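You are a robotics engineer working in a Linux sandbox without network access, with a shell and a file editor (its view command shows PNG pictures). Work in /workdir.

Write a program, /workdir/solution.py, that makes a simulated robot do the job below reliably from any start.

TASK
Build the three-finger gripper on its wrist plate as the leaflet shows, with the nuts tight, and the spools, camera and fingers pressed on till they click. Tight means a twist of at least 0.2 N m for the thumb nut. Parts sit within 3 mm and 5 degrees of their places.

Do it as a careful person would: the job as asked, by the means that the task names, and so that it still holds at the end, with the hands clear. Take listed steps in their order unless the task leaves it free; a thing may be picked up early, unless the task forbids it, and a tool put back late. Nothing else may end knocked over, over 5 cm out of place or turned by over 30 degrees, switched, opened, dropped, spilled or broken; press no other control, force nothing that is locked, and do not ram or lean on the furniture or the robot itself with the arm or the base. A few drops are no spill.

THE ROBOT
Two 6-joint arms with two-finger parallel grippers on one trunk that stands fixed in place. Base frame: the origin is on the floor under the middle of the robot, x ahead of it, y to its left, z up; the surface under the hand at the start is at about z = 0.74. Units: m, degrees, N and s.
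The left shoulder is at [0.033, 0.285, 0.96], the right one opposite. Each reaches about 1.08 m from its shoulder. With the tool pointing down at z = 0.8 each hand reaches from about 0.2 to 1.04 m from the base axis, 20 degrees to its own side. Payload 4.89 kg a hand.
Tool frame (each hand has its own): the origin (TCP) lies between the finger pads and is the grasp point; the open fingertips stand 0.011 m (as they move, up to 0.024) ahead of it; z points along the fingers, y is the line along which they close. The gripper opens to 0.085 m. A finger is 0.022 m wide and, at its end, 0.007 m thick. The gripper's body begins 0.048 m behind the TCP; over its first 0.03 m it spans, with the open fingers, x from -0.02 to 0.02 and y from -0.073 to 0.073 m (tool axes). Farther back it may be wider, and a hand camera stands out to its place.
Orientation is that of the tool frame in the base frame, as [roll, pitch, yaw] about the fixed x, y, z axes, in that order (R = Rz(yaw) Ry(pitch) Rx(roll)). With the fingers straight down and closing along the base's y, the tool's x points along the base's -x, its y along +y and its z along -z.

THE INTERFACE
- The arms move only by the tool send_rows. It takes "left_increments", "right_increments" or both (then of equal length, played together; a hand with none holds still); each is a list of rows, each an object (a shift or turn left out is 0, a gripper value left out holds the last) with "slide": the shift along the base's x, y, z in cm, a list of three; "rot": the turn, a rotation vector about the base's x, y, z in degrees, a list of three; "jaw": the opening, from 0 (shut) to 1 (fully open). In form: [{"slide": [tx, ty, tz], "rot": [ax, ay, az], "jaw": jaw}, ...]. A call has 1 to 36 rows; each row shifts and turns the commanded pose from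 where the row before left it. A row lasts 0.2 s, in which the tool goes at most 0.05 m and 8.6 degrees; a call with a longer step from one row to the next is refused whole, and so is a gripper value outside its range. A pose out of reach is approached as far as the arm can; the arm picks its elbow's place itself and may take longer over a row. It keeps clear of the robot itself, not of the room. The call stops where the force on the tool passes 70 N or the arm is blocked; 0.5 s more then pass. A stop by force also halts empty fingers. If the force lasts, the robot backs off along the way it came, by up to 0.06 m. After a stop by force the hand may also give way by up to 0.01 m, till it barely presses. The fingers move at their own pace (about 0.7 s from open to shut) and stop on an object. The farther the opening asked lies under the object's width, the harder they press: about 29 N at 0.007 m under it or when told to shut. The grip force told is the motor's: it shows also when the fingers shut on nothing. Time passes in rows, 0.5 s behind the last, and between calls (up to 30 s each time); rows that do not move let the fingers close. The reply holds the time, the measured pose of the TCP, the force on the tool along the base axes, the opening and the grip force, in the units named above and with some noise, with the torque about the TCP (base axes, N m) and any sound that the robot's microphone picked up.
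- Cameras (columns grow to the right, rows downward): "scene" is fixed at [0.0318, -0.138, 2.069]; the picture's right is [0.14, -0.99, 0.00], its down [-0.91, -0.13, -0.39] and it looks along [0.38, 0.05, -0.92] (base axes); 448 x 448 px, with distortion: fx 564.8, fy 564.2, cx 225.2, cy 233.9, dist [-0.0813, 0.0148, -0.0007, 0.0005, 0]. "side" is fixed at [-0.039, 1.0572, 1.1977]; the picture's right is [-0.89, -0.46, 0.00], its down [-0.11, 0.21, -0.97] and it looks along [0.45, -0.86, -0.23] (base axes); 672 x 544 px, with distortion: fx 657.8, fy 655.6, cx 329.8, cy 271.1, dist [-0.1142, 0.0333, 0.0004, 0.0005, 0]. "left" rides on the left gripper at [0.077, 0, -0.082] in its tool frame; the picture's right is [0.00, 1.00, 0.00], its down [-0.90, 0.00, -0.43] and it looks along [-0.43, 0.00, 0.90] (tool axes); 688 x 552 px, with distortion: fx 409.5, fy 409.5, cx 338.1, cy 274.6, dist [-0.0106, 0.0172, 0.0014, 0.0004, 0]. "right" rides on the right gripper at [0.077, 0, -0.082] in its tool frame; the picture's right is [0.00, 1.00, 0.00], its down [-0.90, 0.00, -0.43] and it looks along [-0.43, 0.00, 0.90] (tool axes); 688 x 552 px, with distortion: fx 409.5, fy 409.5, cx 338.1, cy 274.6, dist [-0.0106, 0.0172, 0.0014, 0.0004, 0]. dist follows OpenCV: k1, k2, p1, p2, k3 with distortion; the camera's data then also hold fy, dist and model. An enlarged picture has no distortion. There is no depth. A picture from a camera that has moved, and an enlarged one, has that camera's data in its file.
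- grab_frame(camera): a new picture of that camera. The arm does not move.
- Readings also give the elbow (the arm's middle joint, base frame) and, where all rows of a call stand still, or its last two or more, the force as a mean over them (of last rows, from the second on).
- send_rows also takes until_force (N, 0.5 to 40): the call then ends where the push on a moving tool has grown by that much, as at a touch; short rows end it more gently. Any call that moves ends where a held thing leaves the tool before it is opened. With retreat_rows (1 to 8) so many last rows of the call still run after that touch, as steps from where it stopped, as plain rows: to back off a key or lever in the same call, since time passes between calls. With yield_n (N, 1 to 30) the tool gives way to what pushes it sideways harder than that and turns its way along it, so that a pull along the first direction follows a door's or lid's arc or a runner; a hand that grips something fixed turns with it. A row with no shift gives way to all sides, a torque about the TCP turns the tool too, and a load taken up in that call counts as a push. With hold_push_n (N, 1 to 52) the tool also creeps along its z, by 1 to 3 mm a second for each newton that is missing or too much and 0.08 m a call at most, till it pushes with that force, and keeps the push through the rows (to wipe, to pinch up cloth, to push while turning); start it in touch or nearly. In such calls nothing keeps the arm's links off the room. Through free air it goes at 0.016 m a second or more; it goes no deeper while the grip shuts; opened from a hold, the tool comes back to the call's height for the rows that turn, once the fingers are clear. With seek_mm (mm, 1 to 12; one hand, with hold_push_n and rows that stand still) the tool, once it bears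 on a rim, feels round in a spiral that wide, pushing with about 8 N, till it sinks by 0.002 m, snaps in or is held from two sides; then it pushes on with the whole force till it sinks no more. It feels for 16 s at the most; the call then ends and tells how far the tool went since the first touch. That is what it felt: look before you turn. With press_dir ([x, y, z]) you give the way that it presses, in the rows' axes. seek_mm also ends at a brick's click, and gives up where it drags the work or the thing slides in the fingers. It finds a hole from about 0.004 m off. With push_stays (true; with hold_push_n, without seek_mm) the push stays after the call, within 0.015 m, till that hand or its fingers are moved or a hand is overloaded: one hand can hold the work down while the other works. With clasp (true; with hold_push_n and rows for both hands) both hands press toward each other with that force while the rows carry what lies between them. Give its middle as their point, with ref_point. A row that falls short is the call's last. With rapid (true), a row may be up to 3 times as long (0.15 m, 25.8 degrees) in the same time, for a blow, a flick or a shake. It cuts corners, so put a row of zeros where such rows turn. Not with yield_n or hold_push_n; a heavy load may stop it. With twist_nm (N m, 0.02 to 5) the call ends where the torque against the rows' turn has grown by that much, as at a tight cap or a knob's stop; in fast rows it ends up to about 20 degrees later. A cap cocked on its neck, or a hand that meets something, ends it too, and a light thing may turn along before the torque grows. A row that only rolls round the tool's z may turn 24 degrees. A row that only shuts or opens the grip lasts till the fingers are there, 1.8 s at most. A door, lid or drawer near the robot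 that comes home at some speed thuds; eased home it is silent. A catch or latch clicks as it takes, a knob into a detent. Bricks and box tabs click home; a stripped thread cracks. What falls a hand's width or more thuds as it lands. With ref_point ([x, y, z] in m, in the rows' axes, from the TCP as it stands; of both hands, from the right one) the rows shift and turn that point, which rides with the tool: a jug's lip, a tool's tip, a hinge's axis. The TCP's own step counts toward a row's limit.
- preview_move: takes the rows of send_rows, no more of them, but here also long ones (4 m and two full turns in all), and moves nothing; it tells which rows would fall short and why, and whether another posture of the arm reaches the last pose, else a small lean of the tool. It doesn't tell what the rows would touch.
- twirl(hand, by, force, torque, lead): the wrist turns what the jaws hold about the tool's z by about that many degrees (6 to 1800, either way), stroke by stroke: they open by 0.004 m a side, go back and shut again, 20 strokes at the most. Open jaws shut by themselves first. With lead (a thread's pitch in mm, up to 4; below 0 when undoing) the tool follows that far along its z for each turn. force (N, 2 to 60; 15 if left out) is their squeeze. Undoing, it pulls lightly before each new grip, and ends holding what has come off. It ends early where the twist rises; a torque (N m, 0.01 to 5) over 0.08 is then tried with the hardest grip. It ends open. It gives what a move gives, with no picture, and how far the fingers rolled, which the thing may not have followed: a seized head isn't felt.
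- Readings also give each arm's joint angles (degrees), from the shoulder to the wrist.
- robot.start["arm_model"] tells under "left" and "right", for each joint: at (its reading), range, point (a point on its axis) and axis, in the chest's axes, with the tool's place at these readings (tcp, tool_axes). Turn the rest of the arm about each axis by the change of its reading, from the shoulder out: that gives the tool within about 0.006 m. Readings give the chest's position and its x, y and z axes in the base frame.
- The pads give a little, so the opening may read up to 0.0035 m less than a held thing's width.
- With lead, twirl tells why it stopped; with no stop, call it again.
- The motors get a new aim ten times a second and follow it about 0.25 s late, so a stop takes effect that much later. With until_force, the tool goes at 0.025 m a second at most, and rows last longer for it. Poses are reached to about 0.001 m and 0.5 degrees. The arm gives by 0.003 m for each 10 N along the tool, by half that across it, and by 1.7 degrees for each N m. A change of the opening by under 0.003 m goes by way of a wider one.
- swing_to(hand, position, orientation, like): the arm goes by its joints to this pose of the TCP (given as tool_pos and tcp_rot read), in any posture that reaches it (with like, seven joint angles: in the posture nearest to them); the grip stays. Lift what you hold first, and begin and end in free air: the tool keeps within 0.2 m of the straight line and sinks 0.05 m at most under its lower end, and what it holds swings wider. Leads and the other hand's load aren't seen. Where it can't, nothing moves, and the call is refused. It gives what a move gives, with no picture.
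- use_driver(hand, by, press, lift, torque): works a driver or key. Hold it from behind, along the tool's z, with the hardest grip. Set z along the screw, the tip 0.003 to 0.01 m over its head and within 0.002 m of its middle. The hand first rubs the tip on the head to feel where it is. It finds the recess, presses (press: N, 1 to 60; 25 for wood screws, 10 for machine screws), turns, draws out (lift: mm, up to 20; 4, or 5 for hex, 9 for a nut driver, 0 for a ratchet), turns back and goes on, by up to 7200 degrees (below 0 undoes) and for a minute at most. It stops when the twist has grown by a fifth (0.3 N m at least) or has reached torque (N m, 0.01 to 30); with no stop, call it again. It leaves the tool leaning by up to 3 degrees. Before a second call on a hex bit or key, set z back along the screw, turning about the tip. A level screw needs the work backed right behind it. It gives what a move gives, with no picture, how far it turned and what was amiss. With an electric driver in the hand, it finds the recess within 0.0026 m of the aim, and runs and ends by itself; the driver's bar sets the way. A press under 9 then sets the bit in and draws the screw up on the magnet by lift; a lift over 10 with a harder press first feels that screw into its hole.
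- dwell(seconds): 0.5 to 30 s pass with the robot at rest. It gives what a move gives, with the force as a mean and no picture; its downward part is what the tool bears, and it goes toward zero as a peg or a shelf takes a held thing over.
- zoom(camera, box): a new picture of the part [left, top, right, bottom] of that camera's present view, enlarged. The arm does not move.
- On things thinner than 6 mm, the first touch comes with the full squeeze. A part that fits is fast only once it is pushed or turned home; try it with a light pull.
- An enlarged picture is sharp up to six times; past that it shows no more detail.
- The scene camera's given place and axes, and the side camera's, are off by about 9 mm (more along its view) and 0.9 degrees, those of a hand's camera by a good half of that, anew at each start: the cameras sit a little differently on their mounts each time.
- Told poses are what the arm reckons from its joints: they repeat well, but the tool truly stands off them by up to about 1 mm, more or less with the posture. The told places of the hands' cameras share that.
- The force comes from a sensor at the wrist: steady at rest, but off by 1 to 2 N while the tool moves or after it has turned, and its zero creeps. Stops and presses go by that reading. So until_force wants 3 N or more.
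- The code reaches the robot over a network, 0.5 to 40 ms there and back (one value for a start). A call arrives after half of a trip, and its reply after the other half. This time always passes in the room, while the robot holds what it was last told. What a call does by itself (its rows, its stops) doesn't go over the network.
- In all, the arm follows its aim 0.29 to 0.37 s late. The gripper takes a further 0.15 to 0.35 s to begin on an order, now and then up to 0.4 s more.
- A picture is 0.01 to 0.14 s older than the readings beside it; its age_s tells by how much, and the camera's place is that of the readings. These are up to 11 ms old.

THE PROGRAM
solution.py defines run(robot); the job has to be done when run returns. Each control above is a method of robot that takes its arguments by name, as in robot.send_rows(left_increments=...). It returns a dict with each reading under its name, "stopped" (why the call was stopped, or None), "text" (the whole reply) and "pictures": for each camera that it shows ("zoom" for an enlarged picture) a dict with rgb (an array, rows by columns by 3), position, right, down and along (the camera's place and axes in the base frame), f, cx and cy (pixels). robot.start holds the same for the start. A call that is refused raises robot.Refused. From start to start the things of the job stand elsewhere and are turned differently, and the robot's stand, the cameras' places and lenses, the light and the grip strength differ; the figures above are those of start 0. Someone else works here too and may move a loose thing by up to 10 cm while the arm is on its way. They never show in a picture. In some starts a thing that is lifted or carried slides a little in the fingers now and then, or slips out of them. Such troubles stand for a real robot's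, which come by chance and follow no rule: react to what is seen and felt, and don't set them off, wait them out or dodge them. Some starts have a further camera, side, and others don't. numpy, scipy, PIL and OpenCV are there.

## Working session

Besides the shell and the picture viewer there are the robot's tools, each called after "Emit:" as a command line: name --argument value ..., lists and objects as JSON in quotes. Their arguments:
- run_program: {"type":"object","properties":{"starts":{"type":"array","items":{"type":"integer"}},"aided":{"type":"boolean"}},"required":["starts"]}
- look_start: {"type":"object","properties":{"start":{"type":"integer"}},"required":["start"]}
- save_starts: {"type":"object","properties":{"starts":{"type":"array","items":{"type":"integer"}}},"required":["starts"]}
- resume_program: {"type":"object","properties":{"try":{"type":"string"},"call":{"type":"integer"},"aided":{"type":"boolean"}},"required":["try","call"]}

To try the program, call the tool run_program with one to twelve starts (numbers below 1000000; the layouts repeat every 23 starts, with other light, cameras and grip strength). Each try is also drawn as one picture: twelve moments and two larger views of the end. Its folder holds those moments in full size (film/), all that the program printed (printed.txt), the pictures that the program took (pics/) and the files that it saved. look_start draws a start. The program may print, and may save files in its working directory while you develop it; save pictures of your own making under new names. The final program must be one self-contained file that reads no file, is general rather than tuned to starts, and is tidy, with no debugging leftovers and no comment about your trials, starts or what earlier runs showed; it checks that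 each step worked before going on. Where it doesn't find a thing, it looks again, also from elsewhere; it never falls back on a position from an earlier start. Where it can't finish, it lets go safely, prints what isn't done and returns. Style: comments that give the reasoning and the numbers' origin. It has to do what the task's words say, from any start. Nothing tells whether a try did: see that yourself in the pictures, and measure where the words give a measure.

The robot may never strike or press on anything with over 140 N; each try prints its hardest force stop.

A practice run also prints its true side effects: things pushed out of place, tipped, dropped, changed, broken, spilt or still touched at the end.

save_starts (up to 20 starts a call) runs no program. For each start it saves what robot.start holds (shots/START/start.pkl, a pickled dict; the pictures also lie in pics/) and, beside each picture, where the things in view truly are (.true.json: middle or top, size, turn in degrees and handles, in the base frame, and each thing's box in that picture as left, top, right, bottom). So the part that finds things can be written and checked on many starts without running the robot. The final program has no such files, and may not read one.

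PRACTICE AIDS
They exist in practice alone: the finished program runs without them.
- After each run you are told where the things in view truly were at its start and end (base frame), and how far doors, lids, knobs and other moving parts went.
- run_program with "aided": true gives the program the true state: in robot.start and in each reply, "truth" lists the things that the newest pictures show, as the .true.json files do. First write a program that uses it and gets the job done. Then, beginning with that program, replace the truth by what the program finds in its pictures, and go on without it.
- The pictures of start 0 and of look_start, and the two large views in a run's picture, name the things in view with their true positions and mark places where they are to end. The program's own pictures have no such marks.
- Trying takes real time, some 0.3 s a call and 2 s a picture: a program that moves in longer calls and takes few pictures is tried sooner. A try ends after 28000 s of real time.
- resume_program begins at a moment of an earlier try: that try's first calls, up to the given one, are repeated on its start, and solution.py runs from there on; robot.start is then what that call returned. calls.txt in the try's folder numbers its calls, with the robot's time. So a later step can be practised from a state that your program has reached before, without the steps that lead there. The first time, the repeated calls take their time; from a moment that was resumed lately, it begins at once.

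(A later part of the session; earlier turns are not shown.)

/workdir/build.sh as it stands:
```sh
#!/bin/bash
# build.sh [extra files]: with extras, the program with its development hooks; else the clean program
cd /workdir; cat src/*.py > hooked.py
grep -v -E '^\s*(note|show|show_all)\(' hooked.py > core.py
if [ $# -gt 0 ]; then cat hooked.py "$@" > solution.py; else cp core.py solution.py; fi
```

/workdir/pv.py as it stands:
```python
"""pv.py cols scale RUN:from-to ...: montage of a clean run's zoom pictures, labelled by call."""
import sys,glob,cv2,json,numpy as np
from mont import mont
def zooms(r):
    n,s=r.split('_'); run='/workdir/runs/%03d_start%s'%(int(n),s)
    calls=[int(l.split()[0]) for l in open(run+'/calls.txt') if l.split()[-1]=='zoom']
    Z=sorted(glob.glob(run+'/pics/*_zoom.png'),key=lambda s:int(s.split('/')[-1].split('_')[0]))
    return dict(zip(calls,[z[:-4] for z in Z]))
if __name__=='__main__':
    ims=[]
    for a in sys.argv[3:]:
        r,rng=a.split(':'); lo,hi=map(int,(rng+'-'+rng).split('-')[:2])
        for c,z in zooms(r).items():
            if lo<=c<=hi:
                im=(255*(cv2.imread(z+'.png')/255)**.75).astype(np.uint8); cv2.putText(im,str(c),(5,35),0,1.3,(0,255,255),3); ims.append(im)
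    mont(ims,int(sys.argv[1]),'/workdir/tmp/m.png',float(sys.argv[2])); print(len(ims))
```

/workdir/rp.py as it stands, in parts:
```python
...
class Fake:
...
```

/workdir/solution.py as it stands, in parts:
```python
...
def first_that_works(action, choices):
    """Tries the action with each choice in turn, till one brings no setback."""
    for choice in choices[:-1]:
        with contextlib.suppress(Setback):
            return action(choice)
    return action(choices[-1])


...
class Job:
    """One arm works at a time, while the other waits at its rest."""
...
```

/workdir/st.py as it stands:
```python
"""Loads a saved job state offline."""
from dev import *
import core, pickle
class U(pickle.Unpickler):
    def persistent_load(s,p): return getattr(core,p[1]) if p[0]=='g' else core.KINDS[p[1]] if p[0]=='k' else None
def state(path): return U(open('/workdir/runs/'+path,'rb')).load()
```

```bash
cd /workdir && ./build.sh && cut -c1-200 runs/032_start220965/log.txt; diff tmp/clean_v4.py solution.py; awk 'length>100' solution.py; grep -n -E "\bnote\(|\bshow(_all)?\(|open\(|pickle|truth" solution.py; python -m pyflakes solution.py 2>&1 | head -3; OMP_NUM_THREADS=1 timeout 60 python - <<'E'
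from rp import *
import solution
j=solution.Job(Fake('29_161033')); solution.first_that_works(j.prepare,(None,0,120,-80)); print(len(j.bench.loose), j.shoves)
E
cp solution.py tmp/clean_v6.py
```

```text
[254 48]   examined thumb nut [ 486.98 -190.04  751.  ] 1.66 [ 488.32 -191.31  752.19] 67.05
[255 145] shove right [ 452.7  -195.3   769.11] [38.41 -6.77  0.  ] [ 0.04  0.25 -0.97]
[256 149]   shoved [-0.43 -0.4   0.93] [0.2, 0.1, 0.1]
[270 194]   examined thumb nut [ 487.  -190.2  751. ] 1.55 [ 488.35 -191.41  752.19] 67.05
[271 298] shove right [ 458.14 -213.17  769.11] [36.65 13.34  0.  ] [-0.09  0.24 -0.97]
[273 310]   shoved [35.41 13.47 -0.32] [-0.5, -0.3, 0.1]
[287 354]   examined thumb nut [ 506.84 -171.39  751.  ] 1.58 [ 508.49 -170.47  752.19] 67.05
[288 458] shove right [ 473.8  -192.58  769.11] [39.  0.  0.] [ 0.    0.26 -0.97]
[290 471]   shoved [38.21  0.34  0.17] [-0.7, -0.2, 0.2]
[304 518]   examined thumb nut [ 524.46 -165.86  751.  ] 1.48 [ 524.65 -163.08  752.19] 67.05
[305 631] shove right [ 493.28 -191.07  769.11] [38.41  6.77  0.  ] [-0.04  0.25 -0.97]
[307 640]   shoved [38.16  6.08 -0.49] [-0.3, -0.2, 0.0]
[321 691]   examined thumb nut [ 543.19 -160.46  751.  ] 1.76 [ 542.59 -159.61  752.8 ] 90.00
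[321 696] thumb nut right [ 546.24 -149.24  752.8 ] merit width 22.00 yaw -19.38 tilt 10.00 SHIFT
[323 720]   stray support 0.74
[323 720]   at hover: off [-0.2   0.32  0.  ] open 11.00
[327 741]   put down at [ 517.5  -303.11  752.8 ] lean 90.00 tilt 0.27
[329 756]   in hand [ 0.5   0.57 -0.58 -0.03 -0.12 -0.61] [  1.65   0.46  -2.77  -0.07 -18.26   0.  ] [0.85 0.84] 
[331 771]   down [-0.62  0.24  0.57] [ 0.1  -0.12  0.17]
[333 779] thumb nut right [ 517.5  -303.11  752.8 ] merit width 25.50 yaw -40.17 tilt 50.17 SHIFT
[335 790]   stray support 0.83
[335 790]   at hover: off [ 0.35 -0.01  0.  ] open 11.00
[339 806]   put down at [ 525.9  -310.21  740.  ] lean 0.00 tilt 39.91
[341 819]   in hand [ 0.04 -0.33 -0.55  0.46 -0.37 -0.45] [ 0.11 -0.42 -0.64  0.18 -0.39  0.  ] [0.83 0.82] 
[343 829]   down [-0.03 -0.25  0.35] [ 0.1  -0.17  0.22]
[345 833] thumb nut right [ 525.9  -310.21  740.  ] merit width 25.50 yaw -0.00 tilt 0.00 
[347 839]   at hover: off [0.74 0.81 0.  ] open 11.00
[351 850]      > send_rows ['stopped in row 9 (right hand): the held thing left the tool; the commanded pose is now the measured one']
[351 850]   SETBACK it slipped out of the fingers [ 531.44 -248.79  834.81]
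[365 899]   examined thumb nut [ 535.02 -298.02  751.  ] 1.78 [ 532.48 -297.26  751.  ] 0.00
[365 900] thumb nut right [ 532.48 -297.26  740.  ] merit width 25.50 yaw -7.77 tilt 0.00 
[367 913]   at hover: off [-0.14  0.11  0.  ] open 11.00
[372 931]   in hand [-0.35 -0.18  0.03 -0.09 -0.03  0.  ] [-0.49 -0.16  0.23 -0.08 -0.01  0.  ] [0.84 0.85] 
[372 931]   host [ 0.2  -0.27  0.  ] 1.00
[374 940]   touch [-0.26 -0.25  7.47] [-0.1   0.    0.25]
[375 1062]      > twirl ['fingers rolled: 1030.0', 'strokes: 7']
[375 1062]   twirl [-0.41 -0.42 -2.75]
[375 1062] TIME LIMIT
1297a1298
>         self.shoves = []            # where parts lay that were shoved, and the strokes
1440a1442,1445
>         # A view in which the place is hidden tells nothing, and the other two are enough.
>         extent = point + kind.shape.corners - kind.shape.middle
>         clear = [tones for tones in views if tones.picture.shows(extent, known).mean() > 0.2]
>         views = clear if len(clear) > 1 else views
1611c1616,1620
<             if all(self.ease(arm, tool, 0, things) > -np.inf for tool in path):
---
>             # If the part still lies where a shove began, it has to go another way.
>             repeated = any(length(part.middle - place) < 5
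>                            and length((path[-1] - path[0])[:3, 3] - stroke) < 20
>                            for place, stroke in self.shoves)
>             if not repeated and all(self.ease(arm, tool, 0, things) > -np.inf for tool in path):
1738a1748
>         self.shoves.append((part.middle, (last - first)[:3, 3]))
python3.13: No module named pyflakes
20 []
```

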